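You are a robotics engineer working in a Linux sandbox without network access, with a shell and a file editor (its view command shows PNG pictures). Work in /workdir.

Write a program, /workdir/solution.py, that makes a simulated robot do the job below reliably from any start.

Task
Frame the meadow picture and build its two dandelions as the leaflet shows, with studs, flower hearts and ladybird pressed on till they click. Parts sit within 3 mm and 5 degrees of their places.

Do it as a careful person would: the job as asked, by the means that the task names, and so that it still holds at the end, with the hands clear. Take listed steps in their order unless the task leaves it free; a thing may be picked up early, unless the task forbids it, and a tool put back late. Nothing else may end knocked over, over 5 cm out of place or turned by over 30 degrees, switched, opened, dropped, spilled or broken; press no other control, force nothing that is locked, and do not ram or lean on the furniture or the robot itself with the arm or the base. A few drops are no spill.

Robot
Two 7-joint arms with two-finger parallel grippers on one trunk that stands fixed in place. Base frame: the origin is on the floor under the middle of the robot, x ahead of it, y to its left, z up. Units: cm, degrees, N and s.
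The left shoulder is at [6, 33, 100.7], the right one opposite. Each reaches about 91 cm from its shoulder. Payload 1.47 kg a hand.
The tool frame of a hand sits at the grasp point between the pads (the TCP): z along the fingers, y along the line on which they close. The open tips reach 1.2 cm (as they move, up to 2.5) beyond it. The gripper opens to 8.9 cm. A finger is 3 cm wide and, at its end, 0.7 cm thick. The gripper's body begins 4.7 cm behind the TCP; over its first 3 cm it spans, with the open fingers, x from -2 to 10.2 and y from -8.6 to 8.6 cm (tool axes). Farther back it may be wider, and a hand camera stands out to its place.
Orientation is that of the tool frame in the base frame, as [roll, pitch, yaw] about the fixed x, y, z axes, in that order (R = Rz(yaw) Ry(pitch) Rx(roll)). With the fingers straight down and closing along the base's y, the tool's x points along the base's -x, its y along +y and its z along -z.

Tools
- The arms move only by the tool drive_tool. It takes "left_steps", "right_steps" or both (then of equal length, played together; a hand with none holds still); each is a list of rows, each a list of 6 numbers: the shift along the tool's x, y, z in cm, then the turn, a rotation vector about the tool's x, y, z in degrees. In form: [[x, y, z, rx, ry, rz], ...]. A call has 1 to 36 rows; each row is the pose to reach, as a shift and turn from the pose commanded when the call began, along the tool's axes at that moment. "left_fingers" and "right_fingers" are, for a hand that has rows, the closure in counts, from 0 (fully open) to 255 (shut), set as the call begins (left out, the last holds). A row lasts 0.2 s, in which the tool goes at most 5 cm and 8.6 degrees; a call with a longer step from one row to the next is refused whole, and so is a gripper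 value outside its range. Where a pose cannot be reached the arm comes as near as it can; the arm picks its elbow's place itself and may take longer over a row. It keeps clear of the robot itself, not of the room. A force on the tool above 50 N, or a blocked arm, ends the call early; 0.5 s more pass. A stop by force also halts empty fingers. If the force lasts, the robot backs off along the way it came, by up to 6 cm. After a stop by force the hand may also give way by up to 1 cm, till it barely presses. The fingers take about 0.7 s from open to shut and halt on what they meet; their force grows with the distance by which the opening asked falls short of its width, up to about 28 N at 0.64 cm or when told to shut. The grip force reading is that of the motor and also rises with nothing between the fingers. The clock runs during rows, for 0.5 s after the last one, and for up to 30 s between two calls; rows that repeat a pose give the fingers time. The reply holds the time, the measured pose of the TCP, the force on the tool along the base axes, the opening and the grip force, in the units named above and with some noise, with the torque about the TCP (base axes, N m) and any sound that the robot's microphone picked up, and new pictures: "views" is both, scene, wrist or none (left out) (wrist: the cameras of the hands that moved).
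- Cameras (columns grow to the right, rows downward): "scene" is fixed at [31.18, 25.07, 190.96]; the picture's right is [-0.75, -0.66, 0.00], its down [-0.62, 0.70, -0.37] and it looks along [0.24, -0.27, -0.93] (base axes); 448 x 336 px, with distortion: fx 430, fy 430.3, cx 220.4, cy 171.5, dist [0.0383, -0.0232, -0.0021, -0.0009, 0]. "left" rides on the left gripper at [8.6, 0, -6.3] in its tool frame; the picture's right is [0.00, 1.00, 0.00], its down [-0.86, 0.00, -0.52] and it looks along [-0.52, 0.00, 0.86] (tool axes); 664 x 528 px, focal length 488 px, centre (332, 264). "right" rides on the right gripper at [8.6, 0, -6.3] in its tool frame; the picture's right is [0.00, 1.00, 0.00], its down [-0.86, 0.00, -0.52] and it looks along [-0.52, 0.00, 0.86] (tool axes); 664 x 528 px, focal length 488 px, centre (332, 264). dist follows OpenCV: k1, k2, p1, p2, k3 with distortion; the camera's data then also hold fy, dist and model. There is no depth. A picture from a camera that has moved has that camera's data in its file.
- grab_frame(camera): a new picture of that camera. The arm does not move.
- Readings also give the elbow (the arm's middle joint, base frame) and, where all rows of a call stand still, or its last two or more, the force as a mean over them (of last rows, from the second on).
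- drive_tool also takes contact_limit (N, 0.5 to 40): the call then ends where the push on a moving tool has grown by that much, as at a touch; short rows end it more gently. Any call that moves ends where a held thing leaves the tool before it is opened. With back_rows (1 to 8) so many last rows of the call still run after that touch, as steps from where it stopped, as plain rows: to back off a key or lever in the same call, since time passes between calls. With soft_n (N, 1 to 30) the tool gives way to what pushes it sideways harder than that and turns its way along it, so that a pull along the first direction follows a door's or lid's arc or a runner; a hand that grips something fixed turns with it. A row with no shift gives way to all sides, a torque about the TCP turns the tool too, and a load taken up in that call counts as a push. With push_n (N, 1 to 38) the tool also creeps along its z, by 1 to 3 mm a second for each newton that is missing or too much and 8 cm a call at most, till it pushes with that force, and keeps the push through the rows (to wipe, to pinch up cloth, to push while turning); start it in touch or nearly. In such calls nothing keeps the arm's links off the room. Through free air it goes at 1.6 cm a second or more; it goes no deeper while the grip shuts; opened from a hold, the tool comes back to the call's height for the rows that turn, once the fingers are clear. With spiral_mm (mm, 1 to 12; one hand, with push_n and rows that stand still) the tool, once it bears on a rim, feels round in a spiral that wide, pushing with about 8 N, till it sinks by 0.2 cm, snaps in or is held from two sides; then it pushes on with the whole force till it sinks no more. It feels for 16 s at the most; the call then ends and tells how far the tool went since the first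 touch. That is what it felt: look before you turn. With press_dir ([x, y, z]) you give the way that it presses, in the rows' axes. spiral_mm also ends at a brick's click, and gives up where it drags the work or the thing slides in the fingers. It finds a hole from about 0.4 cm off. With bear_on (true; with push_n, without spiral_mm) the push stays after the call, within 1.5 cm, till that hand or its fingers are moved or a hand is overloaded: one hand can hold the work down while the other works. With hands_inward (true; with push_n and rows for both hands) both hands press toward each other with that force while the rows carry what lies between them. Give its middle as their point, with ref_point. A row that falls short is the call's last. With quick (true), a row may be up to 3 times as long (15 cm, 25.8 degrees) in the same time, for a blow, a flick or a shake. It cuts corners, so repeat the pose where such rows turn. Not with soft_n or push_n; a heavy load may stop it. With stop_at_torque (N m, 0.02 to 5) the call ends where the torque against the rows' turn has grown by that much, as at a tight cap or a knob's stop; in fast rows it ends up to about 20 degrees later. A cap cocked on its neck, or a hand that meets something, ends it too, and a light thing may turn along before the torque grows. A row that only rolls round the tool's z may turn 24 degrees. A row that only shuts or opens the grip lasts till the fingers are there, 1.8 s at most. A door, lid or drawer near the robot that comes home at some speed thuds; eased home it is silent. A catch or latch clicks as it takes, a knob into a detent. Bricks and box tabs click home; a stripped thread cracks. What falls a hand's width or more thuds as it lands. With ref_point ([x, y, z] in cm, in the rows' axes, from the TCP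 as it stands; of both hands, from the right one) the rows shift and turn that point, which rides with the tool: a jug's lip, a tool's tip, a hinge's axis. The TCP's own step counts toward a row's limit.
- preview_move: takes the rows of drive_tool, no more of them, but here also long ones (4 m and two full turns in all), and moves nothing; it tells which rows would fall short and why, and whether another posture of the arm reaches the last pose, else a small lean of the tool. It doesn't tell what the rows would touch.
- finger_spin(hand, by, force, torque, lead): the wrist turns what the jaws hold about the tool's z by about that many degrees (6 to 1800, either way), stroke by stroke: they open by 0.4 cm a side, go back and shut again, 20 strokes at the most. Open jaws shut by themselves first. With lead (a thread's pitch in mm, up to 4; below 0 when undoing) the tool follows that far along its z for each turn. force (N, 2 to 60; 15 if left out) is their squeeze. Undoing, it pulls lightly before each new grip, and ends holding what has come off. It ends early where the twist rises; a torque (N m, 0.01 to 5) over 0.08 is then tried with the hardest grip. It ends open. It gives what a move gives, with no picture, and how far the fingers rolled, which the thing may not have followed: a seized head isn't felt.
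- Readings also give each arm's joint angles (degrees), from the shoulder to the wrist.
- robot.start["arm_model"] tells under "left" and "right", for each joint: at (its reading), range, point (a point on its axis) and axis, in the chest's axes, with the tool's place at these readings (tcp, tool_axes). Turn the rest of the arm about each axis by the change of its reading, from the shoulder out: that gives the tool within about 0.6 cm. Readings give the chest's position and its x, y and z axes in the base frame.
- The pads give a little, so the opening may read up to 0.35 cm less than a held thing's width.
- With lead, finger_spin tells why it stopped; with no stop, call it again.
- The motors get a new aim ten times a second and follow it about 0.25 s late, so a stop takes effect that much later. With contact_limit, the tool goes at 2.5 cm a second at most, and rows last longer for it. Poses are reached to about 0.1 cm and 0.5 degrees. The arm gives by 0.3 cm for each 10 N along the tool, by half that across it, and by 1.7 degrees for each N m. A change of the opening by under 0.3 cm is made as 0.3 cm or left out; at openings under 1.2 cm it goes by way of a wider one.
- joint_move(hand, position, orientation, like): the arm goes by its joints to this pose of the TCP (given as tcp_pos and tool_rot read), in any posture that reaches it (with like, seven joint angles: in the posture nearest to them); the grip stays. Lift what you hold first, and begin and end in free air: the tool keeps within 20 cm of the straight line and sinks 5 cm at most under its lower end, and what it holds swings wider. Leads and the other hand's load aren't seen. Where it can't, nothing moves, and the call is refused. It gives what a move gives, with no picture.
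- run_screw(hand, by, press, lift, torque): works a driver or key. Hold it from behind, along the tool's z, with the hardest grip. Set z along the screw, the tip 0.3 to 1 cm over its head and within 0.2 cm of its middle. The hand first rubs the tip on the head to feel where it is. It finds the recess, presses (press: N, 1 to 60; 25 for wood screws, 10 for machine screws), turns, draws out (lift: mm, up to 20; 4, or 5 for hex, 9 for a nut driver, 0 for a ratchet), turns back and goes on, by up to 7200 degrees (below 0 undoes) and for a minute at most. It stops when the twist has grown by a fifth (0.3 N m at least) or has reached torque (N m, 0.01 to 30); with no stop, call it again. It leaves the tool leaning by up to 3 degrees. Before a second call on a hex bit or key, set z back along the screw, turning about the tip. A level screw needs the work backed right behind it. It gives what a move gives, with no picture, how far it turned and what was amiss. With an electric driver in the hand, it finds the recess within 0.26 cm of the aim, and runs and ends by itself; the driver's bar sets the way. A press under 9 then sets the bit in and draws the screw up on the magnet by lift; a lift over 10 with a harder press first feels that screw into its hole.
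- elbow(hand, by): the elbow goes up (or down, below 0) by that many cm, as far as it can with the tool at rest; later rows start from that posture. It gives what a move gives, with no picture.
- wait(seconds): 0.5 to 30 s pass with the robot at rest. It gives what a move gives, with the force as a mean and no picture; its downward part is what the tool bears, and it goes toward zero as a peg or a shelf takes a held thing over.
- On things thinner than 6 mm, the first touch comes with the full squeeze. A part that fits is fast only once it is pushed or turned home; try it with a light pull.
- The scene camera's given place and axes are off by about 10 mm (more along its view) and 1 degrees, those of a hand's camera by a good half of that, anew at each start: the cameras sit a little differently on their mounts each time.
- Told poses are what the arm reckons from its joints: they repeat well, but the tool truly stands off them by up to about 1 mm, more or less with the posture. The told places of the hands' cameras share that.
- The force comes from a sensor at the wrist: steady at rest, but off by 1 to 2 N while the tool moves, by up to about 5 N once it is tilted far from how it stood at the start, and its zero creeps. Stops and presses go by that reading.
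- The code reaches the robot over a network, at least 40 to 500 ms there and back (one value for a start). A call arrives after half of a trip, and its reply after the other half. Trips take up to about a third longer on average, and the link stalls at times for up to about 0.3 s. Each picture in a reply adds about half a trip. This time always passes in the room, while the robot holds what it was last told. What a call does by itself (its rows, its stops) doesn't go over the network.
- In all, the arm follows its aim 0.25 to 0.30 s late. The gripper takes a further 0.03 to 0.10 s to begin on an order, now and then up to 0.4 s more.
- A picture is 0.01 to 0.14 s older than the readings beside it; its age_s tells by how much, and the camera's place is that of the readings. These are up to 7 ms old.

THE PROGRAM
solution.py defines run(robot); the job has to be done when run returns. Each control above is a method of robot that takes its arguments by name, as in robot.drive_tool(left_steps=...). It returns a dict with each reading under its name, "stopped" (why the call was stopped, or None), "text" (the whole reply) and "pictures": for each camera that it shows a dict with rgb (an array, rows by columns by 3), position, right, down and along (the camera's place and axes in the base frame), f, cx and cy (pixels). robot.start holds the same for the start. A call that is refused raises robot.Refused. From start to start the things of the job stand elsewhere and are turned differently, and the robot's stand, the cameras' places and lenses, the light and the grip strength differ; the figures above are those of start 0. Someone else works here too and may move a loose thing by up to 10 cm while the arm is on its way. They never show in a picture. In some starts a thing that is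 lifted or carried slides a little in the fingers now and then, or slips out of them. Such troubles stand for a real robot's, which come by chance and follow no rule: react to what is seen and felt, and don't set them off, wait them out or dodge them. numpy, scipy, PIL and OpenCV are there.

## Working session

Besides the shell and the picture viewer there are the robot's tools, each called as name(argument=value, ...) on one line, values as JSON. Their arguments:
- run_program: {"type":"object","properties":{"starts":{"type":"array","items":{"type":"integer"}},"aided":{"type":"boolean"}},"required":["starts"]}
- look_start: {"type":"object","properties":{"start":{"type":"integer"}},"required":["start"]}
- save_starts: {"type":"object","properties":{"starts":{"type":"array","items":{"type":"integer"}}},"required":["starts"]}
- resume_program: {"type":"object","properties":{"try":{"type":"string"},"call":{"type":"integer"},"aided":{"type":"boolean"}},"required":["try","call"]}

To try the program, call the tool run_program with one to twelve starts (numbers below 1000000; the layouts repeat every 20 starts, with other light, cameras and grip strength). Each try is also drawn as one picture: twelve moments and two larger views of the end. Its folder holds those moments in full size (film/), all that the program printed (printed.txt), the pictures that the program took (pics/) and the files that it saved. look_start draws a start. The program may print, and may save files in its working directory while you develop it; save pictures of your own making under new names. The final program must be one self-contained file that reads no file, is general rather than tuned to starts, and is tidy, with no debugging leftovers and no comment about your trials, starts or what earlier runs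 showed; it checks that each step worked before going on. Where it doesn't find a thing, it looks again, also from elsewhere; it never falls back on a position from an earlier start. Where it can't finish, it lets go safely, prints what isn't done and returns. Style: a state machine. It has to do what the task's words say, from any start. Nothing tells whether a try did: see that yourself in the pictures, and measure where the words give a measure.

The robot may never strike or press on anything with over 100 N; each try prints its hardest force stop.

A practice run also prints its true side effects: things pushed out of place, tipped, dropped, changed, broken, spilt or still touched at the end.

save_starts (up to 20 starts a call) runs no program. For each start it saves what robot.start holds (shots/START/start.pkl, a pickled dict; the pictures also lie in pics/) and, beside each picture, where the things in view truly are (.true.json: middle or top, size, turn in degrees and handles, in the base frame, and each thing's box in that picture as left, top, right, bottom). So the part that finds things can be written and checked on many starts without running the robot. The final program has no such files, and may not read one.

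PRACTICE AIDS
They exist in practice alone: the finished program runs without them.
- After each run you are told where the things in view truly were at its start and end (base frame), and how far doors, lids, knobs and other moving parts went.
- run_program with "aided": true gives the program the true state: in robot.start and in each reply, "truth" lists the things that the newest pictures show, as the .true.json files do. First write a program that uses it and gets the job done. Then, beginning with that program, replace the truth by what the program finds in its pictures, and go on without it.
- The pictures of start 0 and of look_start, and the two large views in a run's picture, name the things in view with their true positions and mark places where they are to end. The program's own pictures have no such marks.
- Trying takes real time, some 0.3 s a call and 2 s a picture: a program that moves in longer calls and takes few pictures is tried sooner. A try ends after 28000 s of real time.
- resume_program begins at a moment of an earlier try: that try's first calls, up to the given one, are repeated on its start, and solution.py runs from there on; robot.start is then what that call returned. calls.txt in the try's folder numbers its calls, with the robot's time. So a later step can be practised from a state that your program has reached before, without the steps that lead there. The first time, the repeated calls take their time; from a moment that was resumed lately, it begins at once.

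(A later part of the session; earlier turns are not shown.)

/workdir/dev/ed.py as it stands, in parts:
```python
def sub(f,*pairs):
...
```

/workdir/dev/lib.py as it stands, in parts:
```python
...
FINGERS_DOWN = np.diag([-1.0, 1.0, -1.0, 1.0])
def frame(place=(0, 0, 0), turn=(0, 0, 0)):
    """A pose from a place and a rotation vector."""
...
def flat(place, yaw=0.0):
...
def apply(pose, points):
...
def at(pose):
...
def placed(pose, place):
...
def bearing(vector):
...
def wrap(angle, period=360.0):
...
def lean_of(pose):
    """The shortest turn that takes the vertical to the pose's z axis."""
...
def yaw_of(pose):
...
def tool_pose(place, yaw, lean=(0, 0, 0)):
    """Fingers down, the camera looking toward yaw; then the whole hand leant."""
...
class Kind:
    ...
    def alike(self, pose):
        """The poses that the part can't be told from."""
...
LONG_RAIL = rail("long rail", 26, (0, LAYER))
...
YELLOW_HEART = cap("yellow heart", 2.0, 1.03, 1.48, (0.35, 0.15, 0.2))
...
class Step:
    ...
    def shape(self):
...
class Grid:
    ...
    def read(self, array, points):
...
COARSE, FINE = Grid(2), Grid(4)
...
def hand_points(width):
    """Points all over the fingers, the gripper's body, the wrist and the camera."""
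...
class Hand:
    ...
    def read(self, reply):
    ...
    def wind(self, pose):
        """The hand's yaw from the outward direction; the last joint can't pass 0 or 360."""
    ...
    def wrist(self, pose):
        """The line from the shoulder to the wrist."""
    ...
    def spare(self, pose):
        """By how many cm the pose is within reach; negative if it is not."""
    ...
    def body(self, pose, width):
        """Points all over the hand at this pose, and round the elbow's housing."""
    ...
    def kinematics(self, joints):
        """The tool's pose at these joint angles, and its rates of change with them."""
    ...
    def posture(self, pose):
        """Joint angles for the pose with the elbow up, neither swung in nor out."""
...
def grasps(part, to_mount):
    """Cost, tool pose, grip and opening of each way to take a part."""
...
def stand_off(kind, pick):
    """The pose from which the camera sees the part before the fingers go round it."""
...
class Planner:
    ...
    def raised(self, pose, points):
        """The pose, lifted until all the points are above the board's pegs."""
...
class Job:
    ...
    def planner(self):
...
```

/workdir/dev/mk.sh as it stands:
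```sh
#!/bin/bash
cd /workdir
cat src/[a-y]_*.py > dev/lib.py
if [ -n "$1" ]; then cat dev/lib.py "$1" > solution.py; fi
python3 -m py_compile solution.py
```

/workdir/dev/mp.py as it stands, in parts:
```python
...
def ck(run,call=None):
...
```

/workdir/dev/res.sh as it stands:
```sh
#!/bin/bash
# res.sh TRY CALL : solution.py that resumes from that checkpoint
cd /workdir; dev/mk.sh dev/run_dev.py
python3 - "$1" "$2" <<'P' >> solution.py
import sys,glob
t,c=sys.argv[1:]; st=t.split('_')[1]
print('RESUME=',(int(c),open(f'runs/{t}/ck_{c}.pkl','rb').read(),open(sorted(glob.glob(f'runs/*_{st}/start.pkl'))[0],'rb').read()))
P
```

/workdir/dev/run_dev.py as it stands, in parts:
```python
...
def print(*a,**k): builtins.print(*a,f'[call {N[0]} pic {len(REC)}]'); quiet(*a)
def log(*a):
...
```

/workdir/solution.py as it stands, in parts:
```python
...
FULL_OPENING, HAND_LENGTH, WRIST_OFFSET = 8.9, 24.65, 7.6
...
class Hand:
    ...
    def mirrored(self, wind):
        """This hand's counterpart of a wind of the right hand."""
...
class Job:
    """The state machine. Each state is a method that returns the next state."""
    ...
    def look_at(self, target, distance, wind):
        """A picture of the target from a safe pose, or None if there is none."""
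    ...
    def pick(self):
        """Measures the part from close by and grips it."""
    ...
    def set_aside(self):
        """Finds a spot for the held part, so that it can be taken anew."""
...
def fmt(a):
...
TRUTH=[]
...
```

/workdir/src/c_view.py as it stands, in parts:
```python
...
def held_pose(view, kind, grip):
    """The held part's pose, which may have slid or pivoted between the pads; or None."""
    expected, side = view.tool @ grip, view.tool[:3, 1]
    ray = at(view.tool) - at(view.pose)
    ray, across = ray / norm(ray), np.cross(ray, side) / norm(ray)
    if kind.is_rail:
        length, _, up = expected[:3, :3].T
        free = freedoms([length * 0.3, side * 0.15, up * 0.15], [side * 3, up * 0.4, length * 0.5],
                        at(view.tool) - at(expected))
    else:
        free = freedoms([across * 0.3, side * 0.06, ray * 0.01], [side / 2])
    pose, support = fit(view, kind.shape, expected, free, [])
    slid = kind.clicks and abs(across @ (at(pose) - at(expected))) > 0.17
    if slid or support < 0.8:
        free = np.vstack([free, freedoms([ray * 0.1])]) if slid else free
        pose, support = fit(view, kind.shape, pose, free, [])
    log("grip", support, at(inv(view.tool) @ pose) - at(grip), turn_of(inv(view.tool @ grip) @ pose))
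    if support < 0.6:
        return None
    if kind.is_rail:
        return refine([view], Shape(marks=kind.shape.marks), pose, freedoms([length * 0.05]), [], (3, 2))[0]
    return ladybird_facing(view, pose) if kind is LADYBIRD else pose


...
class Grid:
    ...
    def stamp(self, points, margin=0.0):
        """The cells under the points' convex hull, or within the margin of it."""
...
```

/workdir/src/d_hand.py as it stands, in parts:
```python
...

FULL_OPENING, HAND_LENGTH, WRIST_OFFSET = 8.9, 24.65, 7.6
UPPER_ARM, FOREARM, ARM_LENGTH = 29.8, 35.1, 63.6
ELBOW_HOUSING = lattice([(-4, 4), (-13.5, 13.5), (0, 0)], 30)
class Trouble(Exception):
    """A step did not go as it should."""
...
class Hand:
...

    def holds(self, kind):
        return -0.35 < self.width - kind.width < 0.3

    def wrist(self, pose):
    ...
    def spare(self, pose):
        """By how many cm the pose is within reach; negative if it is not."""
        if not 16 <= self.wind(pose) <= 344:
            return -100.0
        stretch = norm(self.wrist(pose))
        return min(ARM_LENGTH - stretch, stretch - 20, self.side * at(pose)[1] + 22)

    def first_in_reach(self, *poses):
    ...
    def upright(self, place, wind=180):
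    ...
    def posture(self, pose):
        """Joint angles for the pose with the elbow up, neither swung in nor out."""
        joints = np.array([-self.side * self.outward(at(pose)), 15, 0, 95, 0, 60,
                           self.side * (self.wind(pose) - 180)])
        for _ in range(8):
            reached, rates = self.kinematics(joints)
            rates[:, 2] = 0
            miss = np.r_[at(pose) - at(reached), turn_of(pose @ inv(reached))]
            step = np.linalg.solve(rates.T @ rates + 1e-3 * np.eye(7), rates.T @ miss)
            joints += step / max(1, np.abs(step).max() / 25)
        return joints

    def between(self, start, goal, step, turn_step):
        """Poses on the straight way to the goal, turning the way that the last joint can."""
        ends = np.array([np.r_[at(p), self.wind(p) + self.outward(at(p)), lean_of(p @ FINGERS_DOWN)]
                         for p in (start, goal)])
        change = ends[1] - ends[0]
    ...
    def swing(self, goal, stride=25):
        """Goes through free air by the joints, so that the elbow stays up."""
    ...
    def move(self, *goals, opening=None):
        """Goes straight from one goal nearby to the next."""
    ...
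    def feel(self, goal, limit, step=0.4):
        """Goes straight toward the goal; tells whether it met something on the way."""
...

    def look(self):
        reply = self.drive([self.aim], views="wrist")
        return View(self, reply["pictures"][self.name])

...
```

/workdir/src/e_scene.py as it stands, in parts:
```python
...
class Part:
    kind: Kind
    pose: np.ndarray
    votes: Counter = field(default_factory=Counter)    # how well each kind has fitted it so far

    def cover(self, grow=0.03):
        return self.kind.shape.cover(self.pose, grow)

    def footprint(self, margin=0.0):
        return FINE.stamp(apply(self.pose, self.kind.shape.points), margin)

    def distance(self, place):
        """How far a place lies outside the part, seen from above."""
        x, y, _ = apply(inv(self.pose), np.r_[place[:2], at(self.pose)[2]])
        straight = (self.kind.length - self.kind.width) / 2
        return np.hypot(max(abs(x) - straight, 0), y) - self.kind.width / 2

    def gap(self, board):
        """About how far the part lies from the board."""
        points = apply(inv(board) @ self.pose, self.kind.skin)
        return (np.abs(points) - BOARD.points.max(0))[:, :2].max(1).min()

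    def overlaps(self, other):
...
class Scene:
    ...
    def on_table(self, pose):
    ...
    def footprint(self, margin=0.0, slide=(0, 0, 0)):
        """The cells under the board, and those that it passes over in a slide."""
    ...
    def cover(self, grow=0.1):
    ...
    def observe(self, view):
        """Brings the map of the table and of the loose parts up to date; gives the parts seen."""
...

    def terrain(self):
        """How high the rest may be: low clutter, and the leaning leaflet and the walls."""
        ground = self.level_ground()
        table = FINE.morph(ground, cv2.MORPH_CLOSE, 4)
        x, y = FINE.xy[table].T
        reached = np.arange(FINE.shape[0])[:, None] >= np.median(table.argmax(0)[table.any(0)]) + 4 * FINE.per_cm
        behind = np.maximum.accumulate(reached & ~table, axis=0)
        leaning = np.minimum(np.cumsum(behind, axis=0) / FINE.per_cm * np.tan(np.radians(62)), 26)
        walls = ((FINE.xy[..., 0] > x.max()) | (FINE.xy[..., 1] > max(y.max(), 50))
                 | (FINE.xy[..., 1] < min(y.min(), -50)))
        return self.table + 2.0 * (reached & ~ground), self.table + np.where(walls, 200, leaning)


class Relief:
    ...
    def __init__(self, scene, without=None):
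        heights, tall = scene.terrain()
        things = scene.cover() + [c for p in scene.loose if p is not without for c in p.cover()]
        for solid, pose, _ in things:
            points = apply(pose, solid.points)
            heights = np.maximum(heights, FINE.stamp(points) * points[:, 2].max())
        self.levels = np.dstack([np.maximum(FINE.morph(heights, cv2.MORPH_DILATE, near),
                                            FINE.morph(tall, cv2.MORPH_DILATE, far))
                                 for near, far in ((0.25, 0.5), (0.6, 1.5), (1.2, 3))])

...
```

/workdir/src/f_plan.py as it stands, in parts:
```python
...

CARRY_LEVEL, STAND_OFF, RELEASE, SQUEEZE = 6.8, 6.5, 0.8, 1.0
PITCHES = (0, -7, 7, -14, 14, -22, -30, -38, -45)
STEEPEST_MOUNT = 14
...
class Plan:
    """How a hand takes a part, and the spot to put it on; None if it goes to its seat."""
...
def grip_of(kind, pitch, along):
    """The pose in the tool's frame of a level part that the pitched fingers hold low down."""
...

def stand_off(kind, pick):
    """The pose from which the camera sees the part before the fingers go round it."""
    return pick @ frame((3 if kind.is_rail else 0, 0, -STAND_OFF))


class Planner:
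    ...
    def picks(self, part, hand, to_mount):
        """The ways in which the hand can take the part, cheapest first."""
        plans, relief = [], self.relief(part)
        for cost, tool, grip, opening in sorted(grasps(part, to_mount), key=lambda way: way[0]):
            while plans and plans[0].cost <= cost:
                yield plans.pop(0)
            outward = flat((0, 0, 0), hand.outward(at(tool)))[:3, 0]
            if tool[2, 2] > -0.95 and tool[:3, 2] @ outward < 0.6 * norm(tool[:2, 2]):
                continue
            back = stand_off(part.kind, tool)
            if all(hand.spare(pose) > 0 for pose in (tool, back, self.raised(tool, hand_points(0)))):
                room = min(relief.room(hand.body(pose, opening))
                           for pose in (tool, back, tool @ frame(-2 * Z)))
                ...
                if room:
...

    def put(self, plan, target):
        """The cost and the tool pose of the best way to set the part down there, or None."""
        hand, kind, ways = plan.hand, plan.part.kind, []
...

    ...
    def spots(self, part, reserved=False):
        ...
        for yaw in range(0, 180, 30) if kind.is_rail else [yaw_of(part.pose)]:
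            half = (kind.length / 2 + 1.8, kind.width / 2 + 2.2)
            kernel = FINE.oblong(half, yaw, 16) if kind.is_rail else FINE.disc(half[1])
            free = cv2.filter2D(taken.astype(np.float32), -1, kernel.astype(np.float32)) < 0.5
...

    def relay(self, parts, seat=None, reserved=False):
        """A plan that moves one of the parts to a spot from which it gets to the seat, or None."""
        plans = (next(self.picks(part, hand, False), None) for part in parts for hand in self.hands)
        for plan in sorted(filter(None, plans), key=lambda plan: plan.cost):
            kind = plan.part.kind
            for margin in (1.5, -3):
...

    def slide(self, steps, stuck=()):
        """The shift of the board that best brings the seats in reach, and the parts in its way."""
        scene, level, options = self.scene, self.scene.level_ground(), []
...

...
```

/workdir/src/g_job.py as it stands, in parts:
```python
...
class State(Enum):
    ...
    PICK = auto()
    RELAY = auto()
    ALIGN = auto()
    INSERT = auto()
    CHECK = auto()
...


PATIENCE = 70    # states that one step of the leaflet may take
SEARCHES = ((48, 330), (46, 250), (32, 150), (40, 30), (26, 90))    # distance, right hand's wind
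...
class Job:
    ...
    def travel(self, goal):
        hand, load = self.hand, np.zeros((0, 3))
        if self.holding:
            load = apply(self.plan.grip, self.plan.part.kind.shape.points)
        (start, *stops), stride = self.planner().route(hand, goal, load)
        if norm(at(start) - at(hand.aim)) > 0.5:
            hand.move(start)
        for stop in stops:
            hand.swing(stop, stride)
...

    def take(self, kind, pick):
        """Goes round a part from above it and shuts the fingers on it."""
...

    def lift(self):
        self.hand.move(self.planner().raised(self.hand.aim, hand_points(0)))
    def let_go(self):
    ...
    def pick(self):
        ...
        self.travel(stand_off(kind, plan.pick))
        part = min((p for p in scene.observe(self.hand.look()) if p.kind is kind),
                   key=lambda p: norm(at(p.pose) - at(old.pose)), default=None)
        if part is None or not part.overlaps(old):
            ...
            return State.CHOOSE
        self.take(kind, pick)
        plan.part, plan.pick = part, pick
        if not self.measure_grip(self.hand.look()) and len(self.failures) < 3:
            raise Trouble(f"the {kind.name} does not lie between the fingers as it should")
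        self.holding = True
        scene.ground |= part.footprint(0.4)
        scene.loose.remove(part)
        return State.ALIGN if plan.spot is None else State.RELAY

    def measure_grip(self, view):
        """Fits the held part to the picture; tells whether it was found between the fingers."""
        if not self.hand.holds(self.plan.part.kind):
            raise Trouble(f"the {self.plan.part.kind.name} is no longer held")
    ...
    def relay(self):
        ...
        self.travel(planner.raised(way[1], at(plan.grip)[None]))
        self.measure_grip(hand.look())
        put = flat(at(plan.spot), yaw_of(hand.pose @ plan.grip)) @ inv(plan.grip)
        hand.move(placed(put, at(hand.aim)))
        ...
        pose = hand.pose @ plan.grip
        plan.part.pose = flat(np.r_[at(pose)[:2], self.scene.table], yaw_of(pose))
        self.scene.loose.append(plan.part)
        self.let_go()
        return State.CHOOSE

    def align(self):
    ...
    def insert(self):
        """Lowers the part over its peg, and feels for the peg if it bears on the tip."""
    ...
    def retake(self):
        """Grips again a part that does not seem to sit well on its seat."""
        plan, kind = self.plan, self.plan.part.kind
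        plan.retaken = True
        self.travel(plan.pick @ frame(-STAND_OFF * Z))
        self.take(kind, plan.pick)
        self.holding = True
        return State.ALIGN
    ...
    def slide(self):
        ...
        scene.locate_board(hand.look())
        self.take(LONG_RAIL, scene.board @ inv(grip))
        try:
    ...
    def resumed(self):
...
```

View /workdir/v/s1.png

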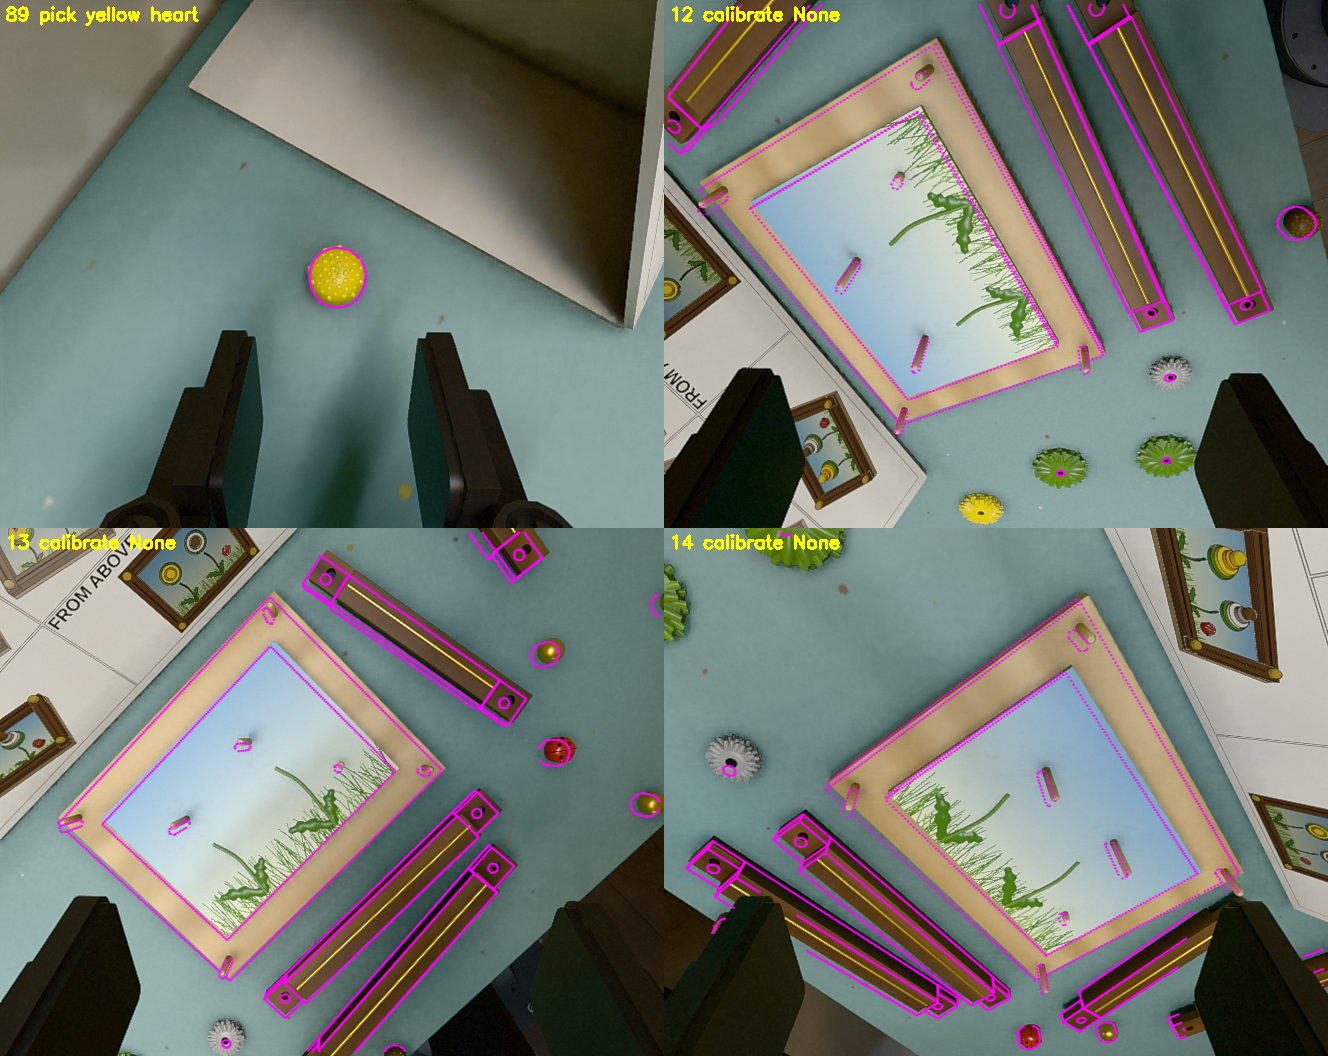

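```bash
cd /workdir; cat > dev/t30.py <<'P'
from mp import *
for call in (391,401):
    job=ck('025_start12',call); sc=job.scene; pl=job.planner()
    part=[p for p in sc.loose if p.kind is YELLOW_HEART][0]; hand=job.hands[1]; rel=pl.relief(part)
    print(at(part.pose))
    for cost,tool,grip,op in sorted(grasps(part,False),key=lambda w:w[0]):
        if op<3: continue
        back=stand_off(part.kind,tool)
        sp=[hand.spare(p) for p in (tool,back,pl.raised(tool,hand_points(0)))]
        if min(sp)>-2.5 and call==401:
            bad=[]
            for p in (tool,back):
                pts=hand.body(p,op); d=FINE.read(rel.levels,pts)[:,0]-pts[:,2]
                bad.append((round(d.max(),1),apply(inv(p),pts[d.argmax()]).round(1).tolist()))
            print('lean %.0f dir %.0f wind %.0f'%(norm(lean_of(tool@FINGERS_DOWN)),bearing(tool[:3,2]),hand.wind(tool)),np.round(sp,1),bad)
P
python3 dev/t30.py
```

```text
[84.09462121 11.53935648 74.03508327]
[84.15634782 11.50231193 74.03508327]
lean 22 dir -30 wind 165 [-1.7  0.7 -1.7] [(np.float64(13.8), [11.3, 0.0, -5.3]), (np.float64(5.8), [11.3, 1.5, -5.3])]
lean 22 dir -15 wind 180 [-1.4  1.1 -1.4] [(np.float64(13.8), [11.3, 1.5, -5.3]), (np.float64(1.3), [1.6, 6.0, -1.4])]
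lean 22 dir -0 wind 195 [-1.7  0.7 -1.7] [(np.float64(15.3), [1.6, 6.0, -1.4]), (np.float64(4.6), [1.6, 6.0, -1.4])]
lean 30 dir -60 wind 135 [-2.1  0.1 -1.9] [(np.float64(12.7), [11.3, -1.5, -5.3]), (np.float64(-3.0), [11.3, 1.5, -5.3])]
lean 30 dir -45 wind 150 [-0.2  2.7  0. ] [(np.float64(12.7), [11.3, -1.5, -5.3]), (np.float64(-2.0), [11.3, 1.5, -5.3])]
lean 30 dir -30 wind 165 [0.9 4.3 1.2] [(np.float64(12.7), [11.3, 1.5, -5.3]), (np.float64(-3.0), [11.3, 1.5, -5.3])]
lean 30 dir -15 wind 180 [1.3 4.8 1.6] [(np.float64(12.1), [1.0, 3.2, 1.8]), (np.float64(-1.8), [1.6, 6.0, -1.4])]
lean 30 dir -0 wind 195 [0.9 4.2 1.1] [(np.float64(14.2), [1.6, 6.0, -1.4]), (np.float64(2.5), [1.6, 6.0, -1.4])]
lean 30 dir 15 wind 210 [-0.3  2.6 -0.1] [(np.float64(16.6), [1.6, 6.0, -1.4]), (np.float64(5.8), [1.6, 6.0, -1.4])]
lean 30 dir 30 wind 225 [-2.2 -0.1 -2.1] [(np.float64(18.4), [1.6, 6.0, -1.4]), (np.float64(9.0), [1.6, 6.0, -1.4])]
lean 38 dir -60 wind 135 [-0.5  2.2 -0.2] [(np.float64(7.0), [11.3, -1.5, -5.3]), (np.float64(-5.4), [-1.5, 1.8, 2.4])]
lean 38 dir -45 wind 150 [1.8 5.4 2.2] [(np.float64(8.7), [1.5, 2.5, 2.4]), (np.float64(-5.4), [-1.5, 1.8, 2.4])]
lean 38 dir -30 wind 165 [3.1 7.4 3.6] [(np.float64(10.1), [1.5, 2.5, 2.4]), (np.float64(-5.4), [-1.5, 1.8, 2.4])]
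lean 38 dir -15 wind 180 [3.5 8.  4.1] [(np.float64(11.9), [1.0, 3.2, 1.8]), (np.float64(-4.1), [1.6, 6.0, -1.4])]
lean 38 dir -0 wind 195 [3.  7.3 3.6] [(np.float64(13.2), [1.6, 6.0, -1.4]), (np.float64(0.6), [1.6, 6.0, -1.4])]
lean 38 dir 15 wind 211 [1.7 5.3 2.1] [(np.float64(15.6), [1.6, 6.0, -1.4]), (np.float64(3.9), [1.6, 6.0, -1.4])]
lean 38 dir 30 wind 226 [-0.6  2.  -0.3] [(np.float64(17.9), [1.6, 6.0, -1.4]), (np.float64(7.6), [1.6, 6.0, -1.4])]
lean 45 dir -60 wind 135 [0.6 3.7 1.1] [(np.float64(0.3), [11.3, 1.5, -5.3]), (np.float64(-4.8), [-1.5, 1.8, 2.4])]
lean 45 dir -45 wind 150 [3.1 7.4 3.8] [(np.float64(8.0), [1.5, 2.5, 2.4]), (np.float64(-4.8), [-1.5, 1.8, 2.4])]
lean 45 dir -30 wind 165 [4.5 9.5 5.4] [(np.float64(9.9), [1.5, 2.5, 2.4]), (np.float64(-4.8), [-1.5, 1.8, 2.4])]
lean 45 dir -15 wind 180 [ 4.9 10.2  5.8] [(np.float64(11.2), [0.9, 3.2, 1.8]), (np.float64(-4.8), [-1.5, 1.8, 2.4])]
lean 45 dir -0 wind 196 [4.4 9.4 5.3] [(np.float64(11.8), [1.6, 6.0, -1.4]), (np.float64(-1.2), [1.6, 6.0, -1.4])]
lean 45 dir 15 wind 211 [3.  7.2 3.7] [(np.float64(15.1), [1.6, 6.0, -1.4]), (np.float64(3.3), [1.0, 3.3, 1.8])]
lean 45 dir 30 wind 226 [0.4 3.5 1. ] [(np.float64(17.5), [1.6, 6.0, -1.4]), (np.float64(7.0), [-1.0, 3.2, 1.8])]
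```

```bash
cd /workdir; cat > dev/t31.py <<'P'
from mp import *
job=ck('025_start12',391); sc=job.scene
print(job.hands[0].model['range'])
for hand in job.hands:
    for lean in (45,90):
        for yaw,x in ((0,42),(180,54),(0,48),(180,60)):
            for z in (92,100):
                p=tool_pose((x,0,z),yaw,X*lean*-hand.side)
                j=hand.posture(p); r=hand.kinematics(j)[0]
                print(hand.name,lean,yaw,x,z,'toolz',p[:3,2].round(1),'spare %.0f wind %.0f'%(hand.spare(p),hand.wind(p)),j.round(0),'miss %.1f'%norm(at(r)-at(p)))
hand=job.hands[0]
for lean in (45,60,70):
    for r in (40,50,60,70):
        for d in (0,45):
            p=tool_pose((6+r,-33,76),180+d,flat((0,0,0),d)[:3,1]*-lean); j=hand.posture(p); q=hand.kinematics(j)[0]
            print(lean,r,d,p[:3,2].round(1),'stretch %.0f'%norm(hand.wrist(p)),j.round(0),'miss %.1f'%norm(at(q)-at(p)))
P
python3 dev/t31.py
```

```text
[[-175.0, 175.0], [-116.0, 118.0], [-175.0, 175.0], [-3.0, 181.0], [-175.0, 175.0], [-95.0, 178.0], [-175.0, 175.0]]
right 45 0 42 92 toolz [ 0.   0.7 -0.7] spare 13 wind 318 [  31.   -2.    0.  137.   68.   41. -202.] miss 0.0
right 45 0 42 100 toolz [ 0.   0.7 -0.7] spare 15 wind 318 [  30.  -10.    0.  134.   57.   47. -187.] miss 0.0
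right 45 180 54 92 toolz [ 0.   0.7 -0.7] spare 20 wind 146 [ 23.  16.   0. 114.  61.  48. -19.] miss 0.0
right 45 180 54 100 toolz [ 0.   0.7 -0.7] spare 18 wind 146 [ 22.  10.   0. 110.  54.  54.  -9.] miss 0.0
right 45 0 48 92 toolz [ 0.   0.7 -0.7] spare 18 wind 322 [  27.    7.    0.  126.   65.   44. -201.] miss 0.0
right 45 0 48 100 toolz [ 0.   0.7 -0.7] spare 20 wind 322 [  25.   -0.    0.  123.   56.   51. -189.] miss 0.0
right 45 180 60 92 toolz [ 0.   0.7 -0.7] spare 14 wind 149 [ 20.  26.   0. 100.  57.  52. -16.] miss 0.0
right 45 180 60 100 toolz [ 0.   0.7 -0.7] spare 13 wind 149 [19. 20.  0. 96. 52. 59. -7.] miss 0.0
right 90 0 42 92 toolz [ 0.  1. -0.] spare 11 wind 318 [  14.   16.    0.  140.  103.   84. -247.] miss 0.0
right 90 0 42 100 toolz [ 0.  1. -0.] spare 10 wind 318 [  15.    3.    0.  142.  102.   82. -236.] miss 0.0
right 90 180 54 92 toolz [ 0.  1. -0.] spare 22 wind 146 [ 11.  31.   0. 116.  99.  84. -58.] miss 0.0
right 90 180 54 100 toolz [ 0.  1. -0.] spare 21 wind 146 [ 11.  21.   0. 118.  98.  83. -49.] miss 0.0
right 90 0 48 92 toolz [ 0.  1. -0.] spare 16 wind 322 [  12.   24.    0.  129.  101.   84. -243.] miss 0.0
right 90 0 48 100 toolz [ 0.  1. -0.] spare 15 wind 322 [  13.   12.    0.  130.  100.   82. -233.] miss 0.0
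right 90 180 60 92 toolz [ 0.  1. -0.] spare 16 wind 149 [ 10.  39.   0. 102.  98.  84. -52.] miss 0.0
right 90 180 60 100 toolz [ 0.  1. -0.] spare 16 wind 149 [ 10.  30.   0. 104.  97.  83. -44.] miss 0.0
left 45 0 42 92 toolz [ 0.  -0.7 -0.7] spare 13 wind 43 [  31.   -2.    0.  137.   68.   41. -202.] miss 0.0
left 45 0 42 100 toolz [ 0.  -0.7 -0.7] spare 15 wind 43 [  30.  -10.    0.  134.   57.   47. -187.] miss 0.0
left 45 180 54 92 toolz [ 0.  -0.7 -0.7] spare 20 wind 215 [ 23.  16.   0. 114.  61.  48. -19.] miss 0.0
left 45 180 54 100 toolz [ 0.  -0.7 -0.7] spare 18 wind 215 [ 22.  10.   0. 110.  54.  54.  -9.] miss 0.0
left 45 0 48 92 toolz [ 0.  -0.7 -0.7] spare 18 wind 38 [  27.    7.    0.  126.   65.   44. -201.] miss 0.0
left 45 0 48 100 toolz [ 0.  -0.7 -0.7] spare 20 wind 38 [  25.   -0.    0.  123.   56.   51. -189.] miss 0.0
left 45 180 60 92 toolz [ 0.  -0.7 -0.7] spare 14 wind 211 [ 20.  26.   0. 100.  57.  52. -16.] miss 0.0
left 45 180 60 100 toolz [ 0.  -0.7 -0.7] spare 13 wind 211 [19. 20.  0. 96. 52. 59. -7.] miss 0.0
left 90 0 42 92 toolz [ 0. -1. -0.] spare 11 wind 43 [  14.   16.    0.  140.  103.   84. -247.] miss 0.0
left 90 0 42 100 toolz [ 0. -1. -0.] spare 10 wind 43 [  15.    3.    0.  142.  102.   82. -236.] miss 0.0
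left 90 180 54 92 toolz [ 0. -1. -0.] spare 22 wind 215 [ 11.  31.   0. 116.  99.  84. -58.] miss 0.0
left 90 180 54 100 toolz [ 0. -1. -0.] spare 21 wind 215 [ 11.  21.   0. 118.  98.  83. -49.] miss 0.0
left 90 0 48 92 toolz [ 0. -1. -0.] spare 16 wind 38 [  12.   24.    0.  128.  101.   84. -243.] miss 0.0
left 90 0 48 100 toolz [ 0. -1. -0.] spare 15 wind 38 [  13.   12.    0.  130.  100.   82. -233.] miss 0.0
left 90 180 60 92 toolz [ 0. -1. -0.] spare 16 wind 211 [ 10.  39.   0. 102.  98.  84. -52.] miss 0.0
left 90 180 60 100 toolz [ 0. -1. -0.] spare 16 wind 211 [ 10.  30.   0. 104.  97.  83. -44.] miss 0.0
45 40 0 [ 0.7  0.  -0.7] stretch 21 [ -0.  31.   0. 166.  -0. -62.  -0.] miss 0.0
45 40 45 [ 0.5  0.5 -0.7] stretch 24 [ -13.   12.    0.  149.  102.   38. -154.] miss 0.0
45 50 0 [ 0.7  0.  -0.7] stretch 30 [ -0.  33.   0. 149.  -0. -46.  -0.] miss 0.0
45 50 45 [ 0.5  0.5 -0.7] stretch 34 [  -9.   23.    0.  131.   97.   35. -143.] miss 0.0
45 60 0 [ 0.7  0.  -0.7] stretch 39 [ -0.  39.   0. 129.  -0. -33.   0.] miss 0.0
45 60 45 [ 0.5  0.5 -0.7] stretch 43 [  -7.   36.    0.  112.   88.   34. -130.] miss 0.0
45 70 0 [ 0.7  0.  -0.7] stretch 49 [ -0.  49.   0. 106.  -0. -20.   0.] miss 0.0
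45 70 45 [ 0.5  0.5 -0.7] stretch 53 [  -6.   50.    0.   88.   75.   35. -113.] miss 0.0
60 40 0 [ 0.9  0.  -0.5] stretch 23 [ -0.  51.   0. 160.  -0. -91.  -0.] miss 0.0
60 40 45 [ 0.6  0.6 -0.5] stretch 25 [ -23.   19.    0.  150.  105.   56. -167.] miss 0.0
60 50 0 [ 0.9  0.  -0.5] stretch 31 [ -0.  47.   0. 146.  -0. -73.  -0.] miss 0.0
60 50 45 [ 0.6  0.6 -0.5] stretch 33 [ -17.   28.    0.  133.  106.   53. -158.] miss 0.0
60 60 0 [ 0.9  0.  -0.5] stretch 40 [ -0.  50.   0. 128.  -0. -58.  -0.] miss 0.0
60 60 45 [ 0.6  0.6 -0.5] stretch 43 [ -13.   38.    0.  113.  103.   49. -148.] miss 0.0
60 70 0 [ 0.9  0.  -0.5] stretch 49 [ -0.  57.   0. 106.  -0. -43.   0.] miss 0.0
60 70 45 [ 0.6  0.6 -0.5] stretch 52 [ -10.   52.    0.   90.   96.   46. -134.] miss 0.0
70 40 0 [ 0.9  0.  -0.3] stretch 21 [  -0.   63.    0.  154.   -0. -107.   -0.] miss 0.1
70 40 45 [ 0.7  0.7 -0.3] stretch 26 [ -29.   26.    0.  149.  103.   69. -174.] miss 0.0
70 50 0 [ 0.9  0.  -0.3] stretch 31 [ -0.  57.   0. 141.  -0. -88.  -0.] miss 0.0
70 50 45 [ 0.7  0.7 -0.3] stretch 34 [ -21.   33.    0.  132.  108.   65. -165.] miss 0.0
70 60 0 [ 0.9  0.  -0.3] stretch 40 [ -0.  58.   0. 124.  -0. -72.  -0.] miss 0.0
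70 60 45 [ 0.7  0.7 -0.3] stretch 43 [ -16.   42.    0.  113.  108.   60. -155.] miss 0.0
70 70 0 [ 0.9  0.  -0.3] stretch 50 [ -0.  64.   0. 102.  -0. -56.   0.] miss 0.0
70 70 45 [ 0.7  0.7 -0.3] stretch 52 [ -13.   54.    0.   90.  105.   55. -143.] miss 0.0
```

```bash
cd /workdir; cp -r src src_old4; python3 - <<'P'
import sys; sys.path.insert(0,'dev')
from ed import *
sub('src/d_hand.py',
("""    def holds(self, kind):
        return -0.35 < self.width - kind.width < 0.3
""","""    def holds(self, part):
        return abs(self.width - part.span + 0.03) < (0.7 if part.fallen else 0.33)
"""),
("""        return min(ARM_LENGTH - stretch, stretch - 20, self.side * at(pose)[1] + 22)
""","""        least = 20 + 25 * (1 + pose[2, 2])
        return min(ARM_LENGTH - stretch, stretch - least, self.side * at(pose)[1] + 22)
"""),
("""            joints += step / max(1, np.abs(step).max() / 25)
        return joints
""","""            joints += step / max(1, np.abs(step).max() / 25)
        return wrap(joints)

    def righted(self, pose):
        \"\"\"The upright pose from which the last joint need not turn on the way to this one.\"\"\"
        return self.upright(at(pose), 180 + self.side * self.posture(pose)[6].clip(-160, 160))
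"""),
("""    def look(self):
""","""    def take(self, part, pick):
        \"\"\"Goes round a part and shuts the fingers on it.\"\"\"
        self.move(pick @ frame(-2.6 * Z))
        if self.feel(pick, 3, 0.3) and norm(at(self.pose) - at(pick)) > 0.3:
            raise Trouble(f"the fingers met something at the {part.kind.name}")
        self.grip(part.span - SQUEEZE)
        log("width", self.width)
        if not self.holds(part):
            raise Trouble(f"the fingers hold {self.width:.2f} cm, not a {part.kind.name}")

    def look(self):
"""),
("FULL_OPENING, HAND_LENGTH, WRIST_OFFSET = 8.9, 24.65, 7.6\n","FULL_OPENING, SQUEEZE, HAND_LENGTH, WRIST_OFFSET = 8.9, 1.0, 24.65, 7.6\n"))
sub('src/e_scene.py',
("""    votes: Counter = field(default_factory=Counter)    # how well each kind has fitted it so far
""","""    votes: Counter = field(default_factory=Counter)    # how well each kind has fitted it so far
    fallen: bool = False                               # it does not stand upright on the table

    @property
    def tilt(self):
        return norm(lean_of(self.pose))

    @property
    def span(self):
        \"\"\"Its width between the fingers.\"\"\"
        return self.kind.height if self.kind.is_rail and 45 < self.tilt < 135 else self.kind.width
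"""),
("""    def terrain(self):
""","""    def heights(self, without=None):
        \"\"\"The level of the table, and on it those of the board and the parts.\"\"\"
        heights = np.full(FINE.shape, self.table)
        for solid, pose, _ in self.cover() + [c for p in self.loose if p is not without for c in p.cover()]:
            points = apply(pose, solid.points)
            heights = np.maximum(heights, FINE.stamp(points) * points[:, 2].max())
        return heights

    def terrain(self):
"""),
("""        heights, tall = scene.terrain()
        things = scene.cover() + [c for p in scene.loose if p is not without for c in p.cover()]
        for solid, pose, _ in things:
            points = apply(pose, solid.points)
            heights = np.maximum(heights, FINE.stamp(points) * points[:, 2].max())
""","""        low, tall = scene.terrain()
        heights = np.maximum(low, scene.heights(without))
"""))
sub('src/f_plan.py',
("CARRY_LEVEL, STAND_OFF, RELEASE, SQUEEZE = 6.8, 6.5, 0.8, 1.0\nPITCHES = (0, -7, 7, -14, 14, -22, -30, -38, -45)","CARRY_LEVEL, STAND_OFF, RELEASE = 6.8, 6.5, 0.8\nPITCHES = (0, -7, 7, -14, 14, -22, -30, -38, -45, -52, -60)"),
("""def stand_off(kind, pick):
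""",'''def rail_rescues(part, to_mount):
    """The same for a fallen rail. It is passed to the other hand, or else set down as it lies."""
    kind = part.kind
    lying = max((part.pose @ frame(kind.middle, X * roll) @ frame(-kind.middle)
                 for roll in range(0, 360, 90)), key=lambda pose: pose[2, 2])
    for cost, tool, grip, opening in grasps(Part(kind, lying), to_mount):
        grip = inv(tool) @ part.pose if to_mount else grip @ frame(Z * (part.span - kind.width) / 2)
        yield cost, tool, grip, opening + part.span - kind.width


def round_rescues(part, _):
    """The same for a fallen round part, with a grip that sets it down turned toward upright."""
    kind, axis = part.kind, part.pose[:3, 2]
    middle, fingers = apply(part.pose, kind.middle), hand_points(kind.width)
    for turn, pitch, along, rise in product(range(0, 360, 15), (-45, -30, -14, 0, 14, 22, 30),
                                            (0, 0.9), (0, 0.3)):
        tool = flat(middle - kind.middle + Z * rise, bearing(axis) + turn)
        tool = tool @ inv(grip_of(kind, pitch, along * (pitch == 0)))
        if abs(tool[:3, 1] @ axis) > 0.3 or (along and pitch):
            continue
        for end_pitch in (14, 0, -20, -40, -55, -70):
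            put = tool_pose((0, 0, 0), 0, -end_pitch * Y)
            held = put @ inv(tool) @ part.pose
            low = apply(held, kind.shape.points)[:, 2].min()
            drop = max(0, low - apply(put, fingers)[:, 2].min())
            grip = inv(put) @ flat(np.r_[apply(held, kind.middle)[:2], low - drop])
            cost = 0.06 * norm(lean_of(held)) + 1.5 * drop + 2 * rise + 0.02 * abs(end_pitch)
            for slack in (1.6, 0.9):
                yield cost + 1.5 * (1.6 - slack), tool, grip, kind.width + slack


def stand_off(kind, pick):
'''),
("""        for cost, tool, grip, opening in sorted(grasps(part, to_mount), key=lambda way: way[0]):
""","""        ways = grasps if not part.fallen else rail_rescues if part.kind.is_rail else round_rescues
        for cost, tool, grip, opening in sorted(ways(part, to_mount), key=lambda way: way[0]):
"""),
("""            half = (kind.length / 2 + 1.8, kind.width / 2 + 2.2)
""","""            half = (kind.length / 2 + 1.8, kind.width / 2 + 2.2 + 2 * part.fallen)
"""),
("""        plans = (next(self.picks(part, hand, False), None) for part in parts for hand in self.hands)
        for plan in sorted(filter(None, plans), key=lambda plan: plan.cost):
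""","""        for plan in self.best_picks(parts, False):
"""),
("""    def put(self, plan, target):
""","""    def best_picks(self, parts, to_mount):
        \"\"\"Each hand's cheapest way to take each of the parts, cheapest first.\"\"\"
        plans = (next(self.picks(part, hand, to_mount), None) for part in parts for hand in self.hands)
        return sorted(filter(None, plans), key=lambda plan: plan.cost)

    def put(self, plan, target):
"""),
("""    def slide(self, steps, stuck=()):
""","""    def rescue(self, part):
        \"\"\"A plan that turns a fallen part up or brings it onto the free table, or None.\"\"\"
        plans = self.best_picks([part], True) if part.kind.is_rail and part.tilt > 45 else []
        return plans[0] if plans else self.relay([part])

    def slide(self, steps, stuck=()):
"""))
sub('src/g_job.py',
("    RELAY = auto()\n","    RELAY = auto()\n    HAND_OVER = auto()\n"),
("PATIENCE = 70 ","MEETING = np.array([47, 0, 20])    # where the hands meet, above the table\nPATIENCE = 70 "),
("""        self.take(kind, pick)
        plan.part, plan.pick = part, pick
        if not self.measure_grip(self.hand.look()) and len(self.failures) < 3:
            raise Trouble(f"the {kind.name} does not lie between the fingers as it should")
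        self.holding = True
        scene.ground |= part.footprint(0.4)
        scene.loose.remove(part)
        return State.ALIGN if plan.spot is None else State.RELAY
""","""        self.hand.take(part, pick)
        plan.part, plan.pick = part, pick
        if not self.measure_grip(self.hand.look()) and len(self.failures) < 3:
            raise Trouble(f"the {kind.name} does not lie between the fingers as it should")
        scene.ground |= part.footprint(0.4)
        return self.picked()

    def picked(self):
        self.holding = True
        self.scene.loose.remove(self.plan.part)
        return self.resumed()
"""),
("""        part = min((p for p in scene.observe(self.hand.look()) if p.kind is kind),
""","""        if old.fallen:
            self.hand.take(old, plan.pick)
            return self.picked()
        part = min((p for p in scene.observe(self.hand.look()) if p.kind is kind),
"""),
("        if not self.hand.holds(self.plan.part.kind):","        if not self.hand.holds(self.plan.part):"),
("""        self.measure_grip(hand.look())
        put = flat(""","""        if not plan.part.fallen:
            self.measure_grip(hand.look())
        put = flat("""),
("""        plan.part.pose = flat(np.r_[at(pose)[:2], self.scene.table], yaw_of(pose))
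        self.scene.loose.append(plan.part)
        self.let_go()
        return State.CHOOSE
""",'''        plan.part.pose = self.scene.on_table(pose)
        self.scene.loose += [] if plan.part.fallen else [plan.part]
        self.let_go()
        return State.FIND_LOST if plan.part.fallen else State.CHOOSE

    def hand_over(self):
        """Passes a rail that is held the wrong way up to the other hand, which takes it from above."""
        giver, plan, kind = self.hand, self.plan, self.plan.part.kind
        taker = idle = next(hand for hand in self.hands if hand is not giver)
        rail = frame(MEETING + Z * self.scene.table, X * 90 * giver.side)
        give = min((pose @ inv(plan.grip) for pose in kind.alike(rail)), key=lambda pose: pose[2, 2])
        self.travel(giver.righted(give))
        giver.swing(give, 100)
        self.measure_grip(giver.look())
        grip, part = grip_of(kind, 0, -5.2), Part(kind, np.eye(4))
        take = max((pose @ inv(grip) for pose in kind.alike(giver.pose @ plan.grip)),
                   key=lambda pose: norm(at(pose) - at(give)))
        taker.grip(kind.width + 2.5)
        taker.swing(take @ frame(-12 * Z), 100)
        try:
            taker.take(part, take)
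            self.hand, self.plan, idle = taker, Plan(taker, part, take, grip, 0, 0), giver
        finally:
            idle.grip(idle.width + 2)
            idle.move(idle.aim @ frame(-12 * Z))
            idle.swing(idle.parking, 100)
        taker.swing(taker.righted(take), 100)
        return State.ALIGN
'''),
("        self.take(kind, plan.pick)\n","        self.hand.take(plan.part, plan.pick)\n"),
("        plan, kind = self.plan, self.plan.part.kind\n        plan.retaken","        plan = self.plan\n        plan.retaken"),
("        self.take(LONG_RAIL, scene.board @ inv(grip))","        hand.take(handle, scene.board @ inv(grip))"),
("""        if self.holding:
            plan.part.pose = hand.pose @ plan.grip
        if self.holding and hand.holds(plan.part.kind):
            self.lift()
        else:
""","""        if self.holding:
            plan.part.pose = placed(plan.part.pose, at(hand.pose @ plan.grip))
        if self.holding and hand.holds(plan.part):
            self.lift()
        else:
"""),
("""        if self.holding:
            return State.ALIGN if self.plan.spot is None else State.RELAY
""","""        if self.holding and self.plan.spot is not None:
            return State.RELAY
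        if self.holding:
            return State.HAND_OVER if self.plan.part.fallen else State.ALIGN
"""))
between('src/g_job.py',"    def take(self, kind, pick):","    def lift(self):","")
sub('src/c_view.py',("""        length, _, up = expected[:3, :3].T
""","""        length, up = expected[:3, 0], np.cross(expected[:3, 0], side)
"""))
P
dev/mk.sh dev/run_dev.py; sed -i 's/(391,401)/(401,)/' dev/t30.py;  python3 dev/t30.py | tail -14; ls runs/023_start14/ck_* runs/023_start0/ck_*| tr '\n' ' '; python3 dev/mp.py 023_start14:177 025_start15:$(ls runs/025_start15 | grep ck_ | sed 's/ck_//;s/.pkl//' | sort -n | head -1)
```

```text
lean 52 dir -45 wind 150 [4.1 8.8 5.1] [(np.float64(-0.2), [-1.5, 1.8, 2.4]), (np.float64(-4.2), [-1.5, 1.8, 2.4])]
lean 52 dir -30 wind 165 [ 5.4 11.   6.6] [(np.float64(7.3), [1.0, 3.2, 1.8]), (np.float64(-4.2), [-1.5, 1.8, 2.4])]
lean 52 dir -15 wind 180 [ 5.7 11.6  7. ] [(np.float64(10.6), [1.0, 3.2, 1.8]), (np.float64(-4.2), [-1.5, 1.8, 2.4])]
lean 52 dir -0 wind 196 [ 5.4 11.   6.6] [(np.float64(11.0), [1.6, 6.0, -1.4]), (np.float64(-2.4), [1.6, 6.0, -1.4])]
lean 52 dir 15 wind 211 [4.  8.7 5. ] [(np.float64(14.3), [1.6, 6.0, -1.4]), (np.float64(2.9), [-1.0, 3.2, 1.8])]
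lean 52 dir 30 wind 226 [1.2 4.5 2. ] [(np.float64(17.0), [0.5, 6.0, -1.4]), (np.float64(7.2), [-1.0, 3.2, 1.8])]
lean 60 dir -75 wind 120 [-2.4 -0.6 -1.6] [(np.float64(-0.2), [-1.5, 1.8, 2.4]), (np.float64(-3.5), [-1.5, 1.8, 2.4])]
lean 60 dir -60 wind 135 [2.  5.6 3. ] [(np.float64(-0.2), [-1.5, 1.8, 2.4]), (np.float64(-3.5), [-1.5, 1.8, 2.4])]
lean 60 dir -45 wind 150 [ 4.9 10.   6.1] [(np.float64(-0.2), [-1.5, 1.8, 2.4]), (np.float64(-3.5), [-1.5, 1.8, 2.4])]
lean 60 dir -30 wind 165 [ 6.  12.   7.5] [(np.float64(6.7), [1.0, 3.2, 1.8]), (np.float64(-3.5), [-1.5, 1.8, 2.4])]
lean 60 dir -15 wind 180 [ 5.9 12.3  7.7] [(np.float64(8.3), [-0.3, 3.3, 1.8]), (np.float64(-3.5), [-1.5, 1.8, 2.4])]
lean 60 dir -0 wind 196 [ 5.9 12.   7.4] [(np.float64(10.3), [1.6, 6.0, -1.4]), (np.float64(-3.3), [-1.6, 4.6, -1.4])]
lean 60 dir 15 wind 211 [4.8 9.8 6. ] [(np.float64(14.0), [-0.5, 6.0, -1.4]), (np.float64(3.3), [-1.0, 3.2, 1.8])]
lean 60 dir 30 wind 226 [1.8 5.3 2.8] [(np.float64(17.3), [-1.6, 6.0, -1.4]), (np.float64(7.0), [-0.9, 3.2, 1.8])]
runs/023_start0/ck_134.pkl runs/023_start0/ck_163.pkl runs/023_start0/ck_66.pkl runs/023_start0/ck_84.pkl runs/023_start0/ck_96.pkl runs/023_start14/ck_117.pkl runs/023_start14/ck_141.pkl runs/023_start14/ck_158.pkl runs/023_start14/ck_177.pkl runs/023_start14/ck_198.pkl runs/023_start14/ck_220.pkl runs/023_start14/ck_243.pkl runs/023_start14/ck_262.pkl runs/023_start14/ck_290.pkl runs/023_start14/ck_307.pkl runs/023_start14/ck_324.pkl runs/023_start14/ck_340.pkl runs/023_start14/ck_358.pkl runs/023_start14/ck_375.pkl runs/023_start14/ck_390.pkl runs/023_start14/ck_407.pkl runs/023_start14/ck_427.pkl runs/023_start14/ck_450.pkl runs/023_start14/ck_454.pkl runs/023_start14/ck_476.pkl runs/023_start14/ck_65.pkl runs/023_start14/ck_83.pkl runs/023_start14/ck_95.pkl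 
```

View /workdir/v/s1.png

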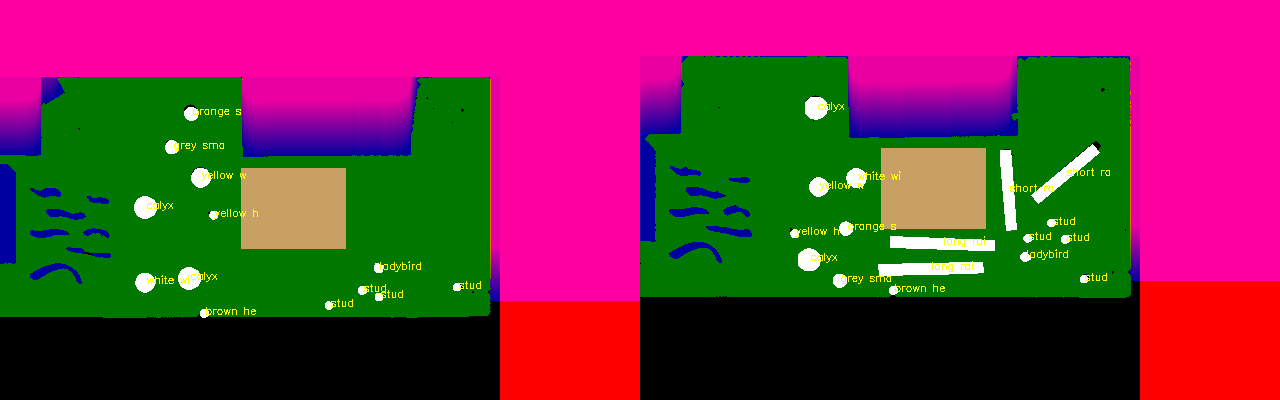

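```bash
cd /workdir; cat > dev/turn.py <<'P'

def survey(job,kind,place):
    hand=job.hand; hand.grip(FULL_OPENING); job.now='lost'; n=len(REC)
    for d,w in ((48,330),(46,200)): job.look_at(place,d,hand.mirrored(w))
    T=[t for t in things(TRUTH[-1][1])+things(TRUTH[-2][1]) if abs(max(t['size'][:2])-kind.length)<.3]
    t=min(T,key=lambda t:norm(t['centre']-place)); place=np.array(t['centre'])
    for w in (60,180,300): job.look_at(place,19+kind.length,hand.mirrored(w))
    print('SAMPLE',kind.name,n,t['name'],t['centre'],'tilt',t['tilt'],'yaw',t['yaw'])
    return t
def _choose(job):
    sc=job.scene; rng=np.random.default_rng(0)
    for kind in WANT:
        try:
            part=min((p for p in sc.loose if p.kind is kind and not p.fallen),key=lambda p:norm(at(p.pose)-(50,0,74)))
            true=part.pose
            part.pose=true@frame(kind.middle,X*180)@frame(-kind.middle); part.fallen=True
            t0=time.time(); job.plan=p=job.planner().rescue(part)
            if not p: print('no plan',kind.name); continue
            print(kind.name,p.hand.name,'lean %.0f cost %.1f'%(norm(lean_of(p.pick@FINGERS_DOWN)),p.cost),p.spot is not None and (fmt(at(p.spot)),fmt(norm(lean_of(inv(p.grip)@FINGERS_DOWN)))),'%.1fs'%(time.time()-t0))
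            job.now='pick'; st=Job.pick(job)
            if st is State.HAND_OVER:
                Job.hand_over(job); job.set_aside(); job.plan.part.fallen=True
            Job.relay(job)
            t=survey(job,kind,at(job.plan.spot))
            sc.loose.append(Part(kind,flat((*t['centre'][:2],sc.table),yaw_of(job.plan.part.pose)),fallen=True))
        except (Trouble,job.robot.Refused) as e: print('trouble',e); job.let_go()
    return State.DONE
Job.choose=_choose
verdict=lambda *a:None
P
dev/res.sh 023_start14 177; echo "WANT=[STUD,CALYX,YELLOW_RING,WHITE_RING,ORANGE_RING,GREY_RING,YELLOW_HEART,BROWN_HEART,LADYBIRD]" >> solution.py; cat dev/turn.py >> solution.py; python3 -m py_compile solution.py
```

```text
(no output)
```

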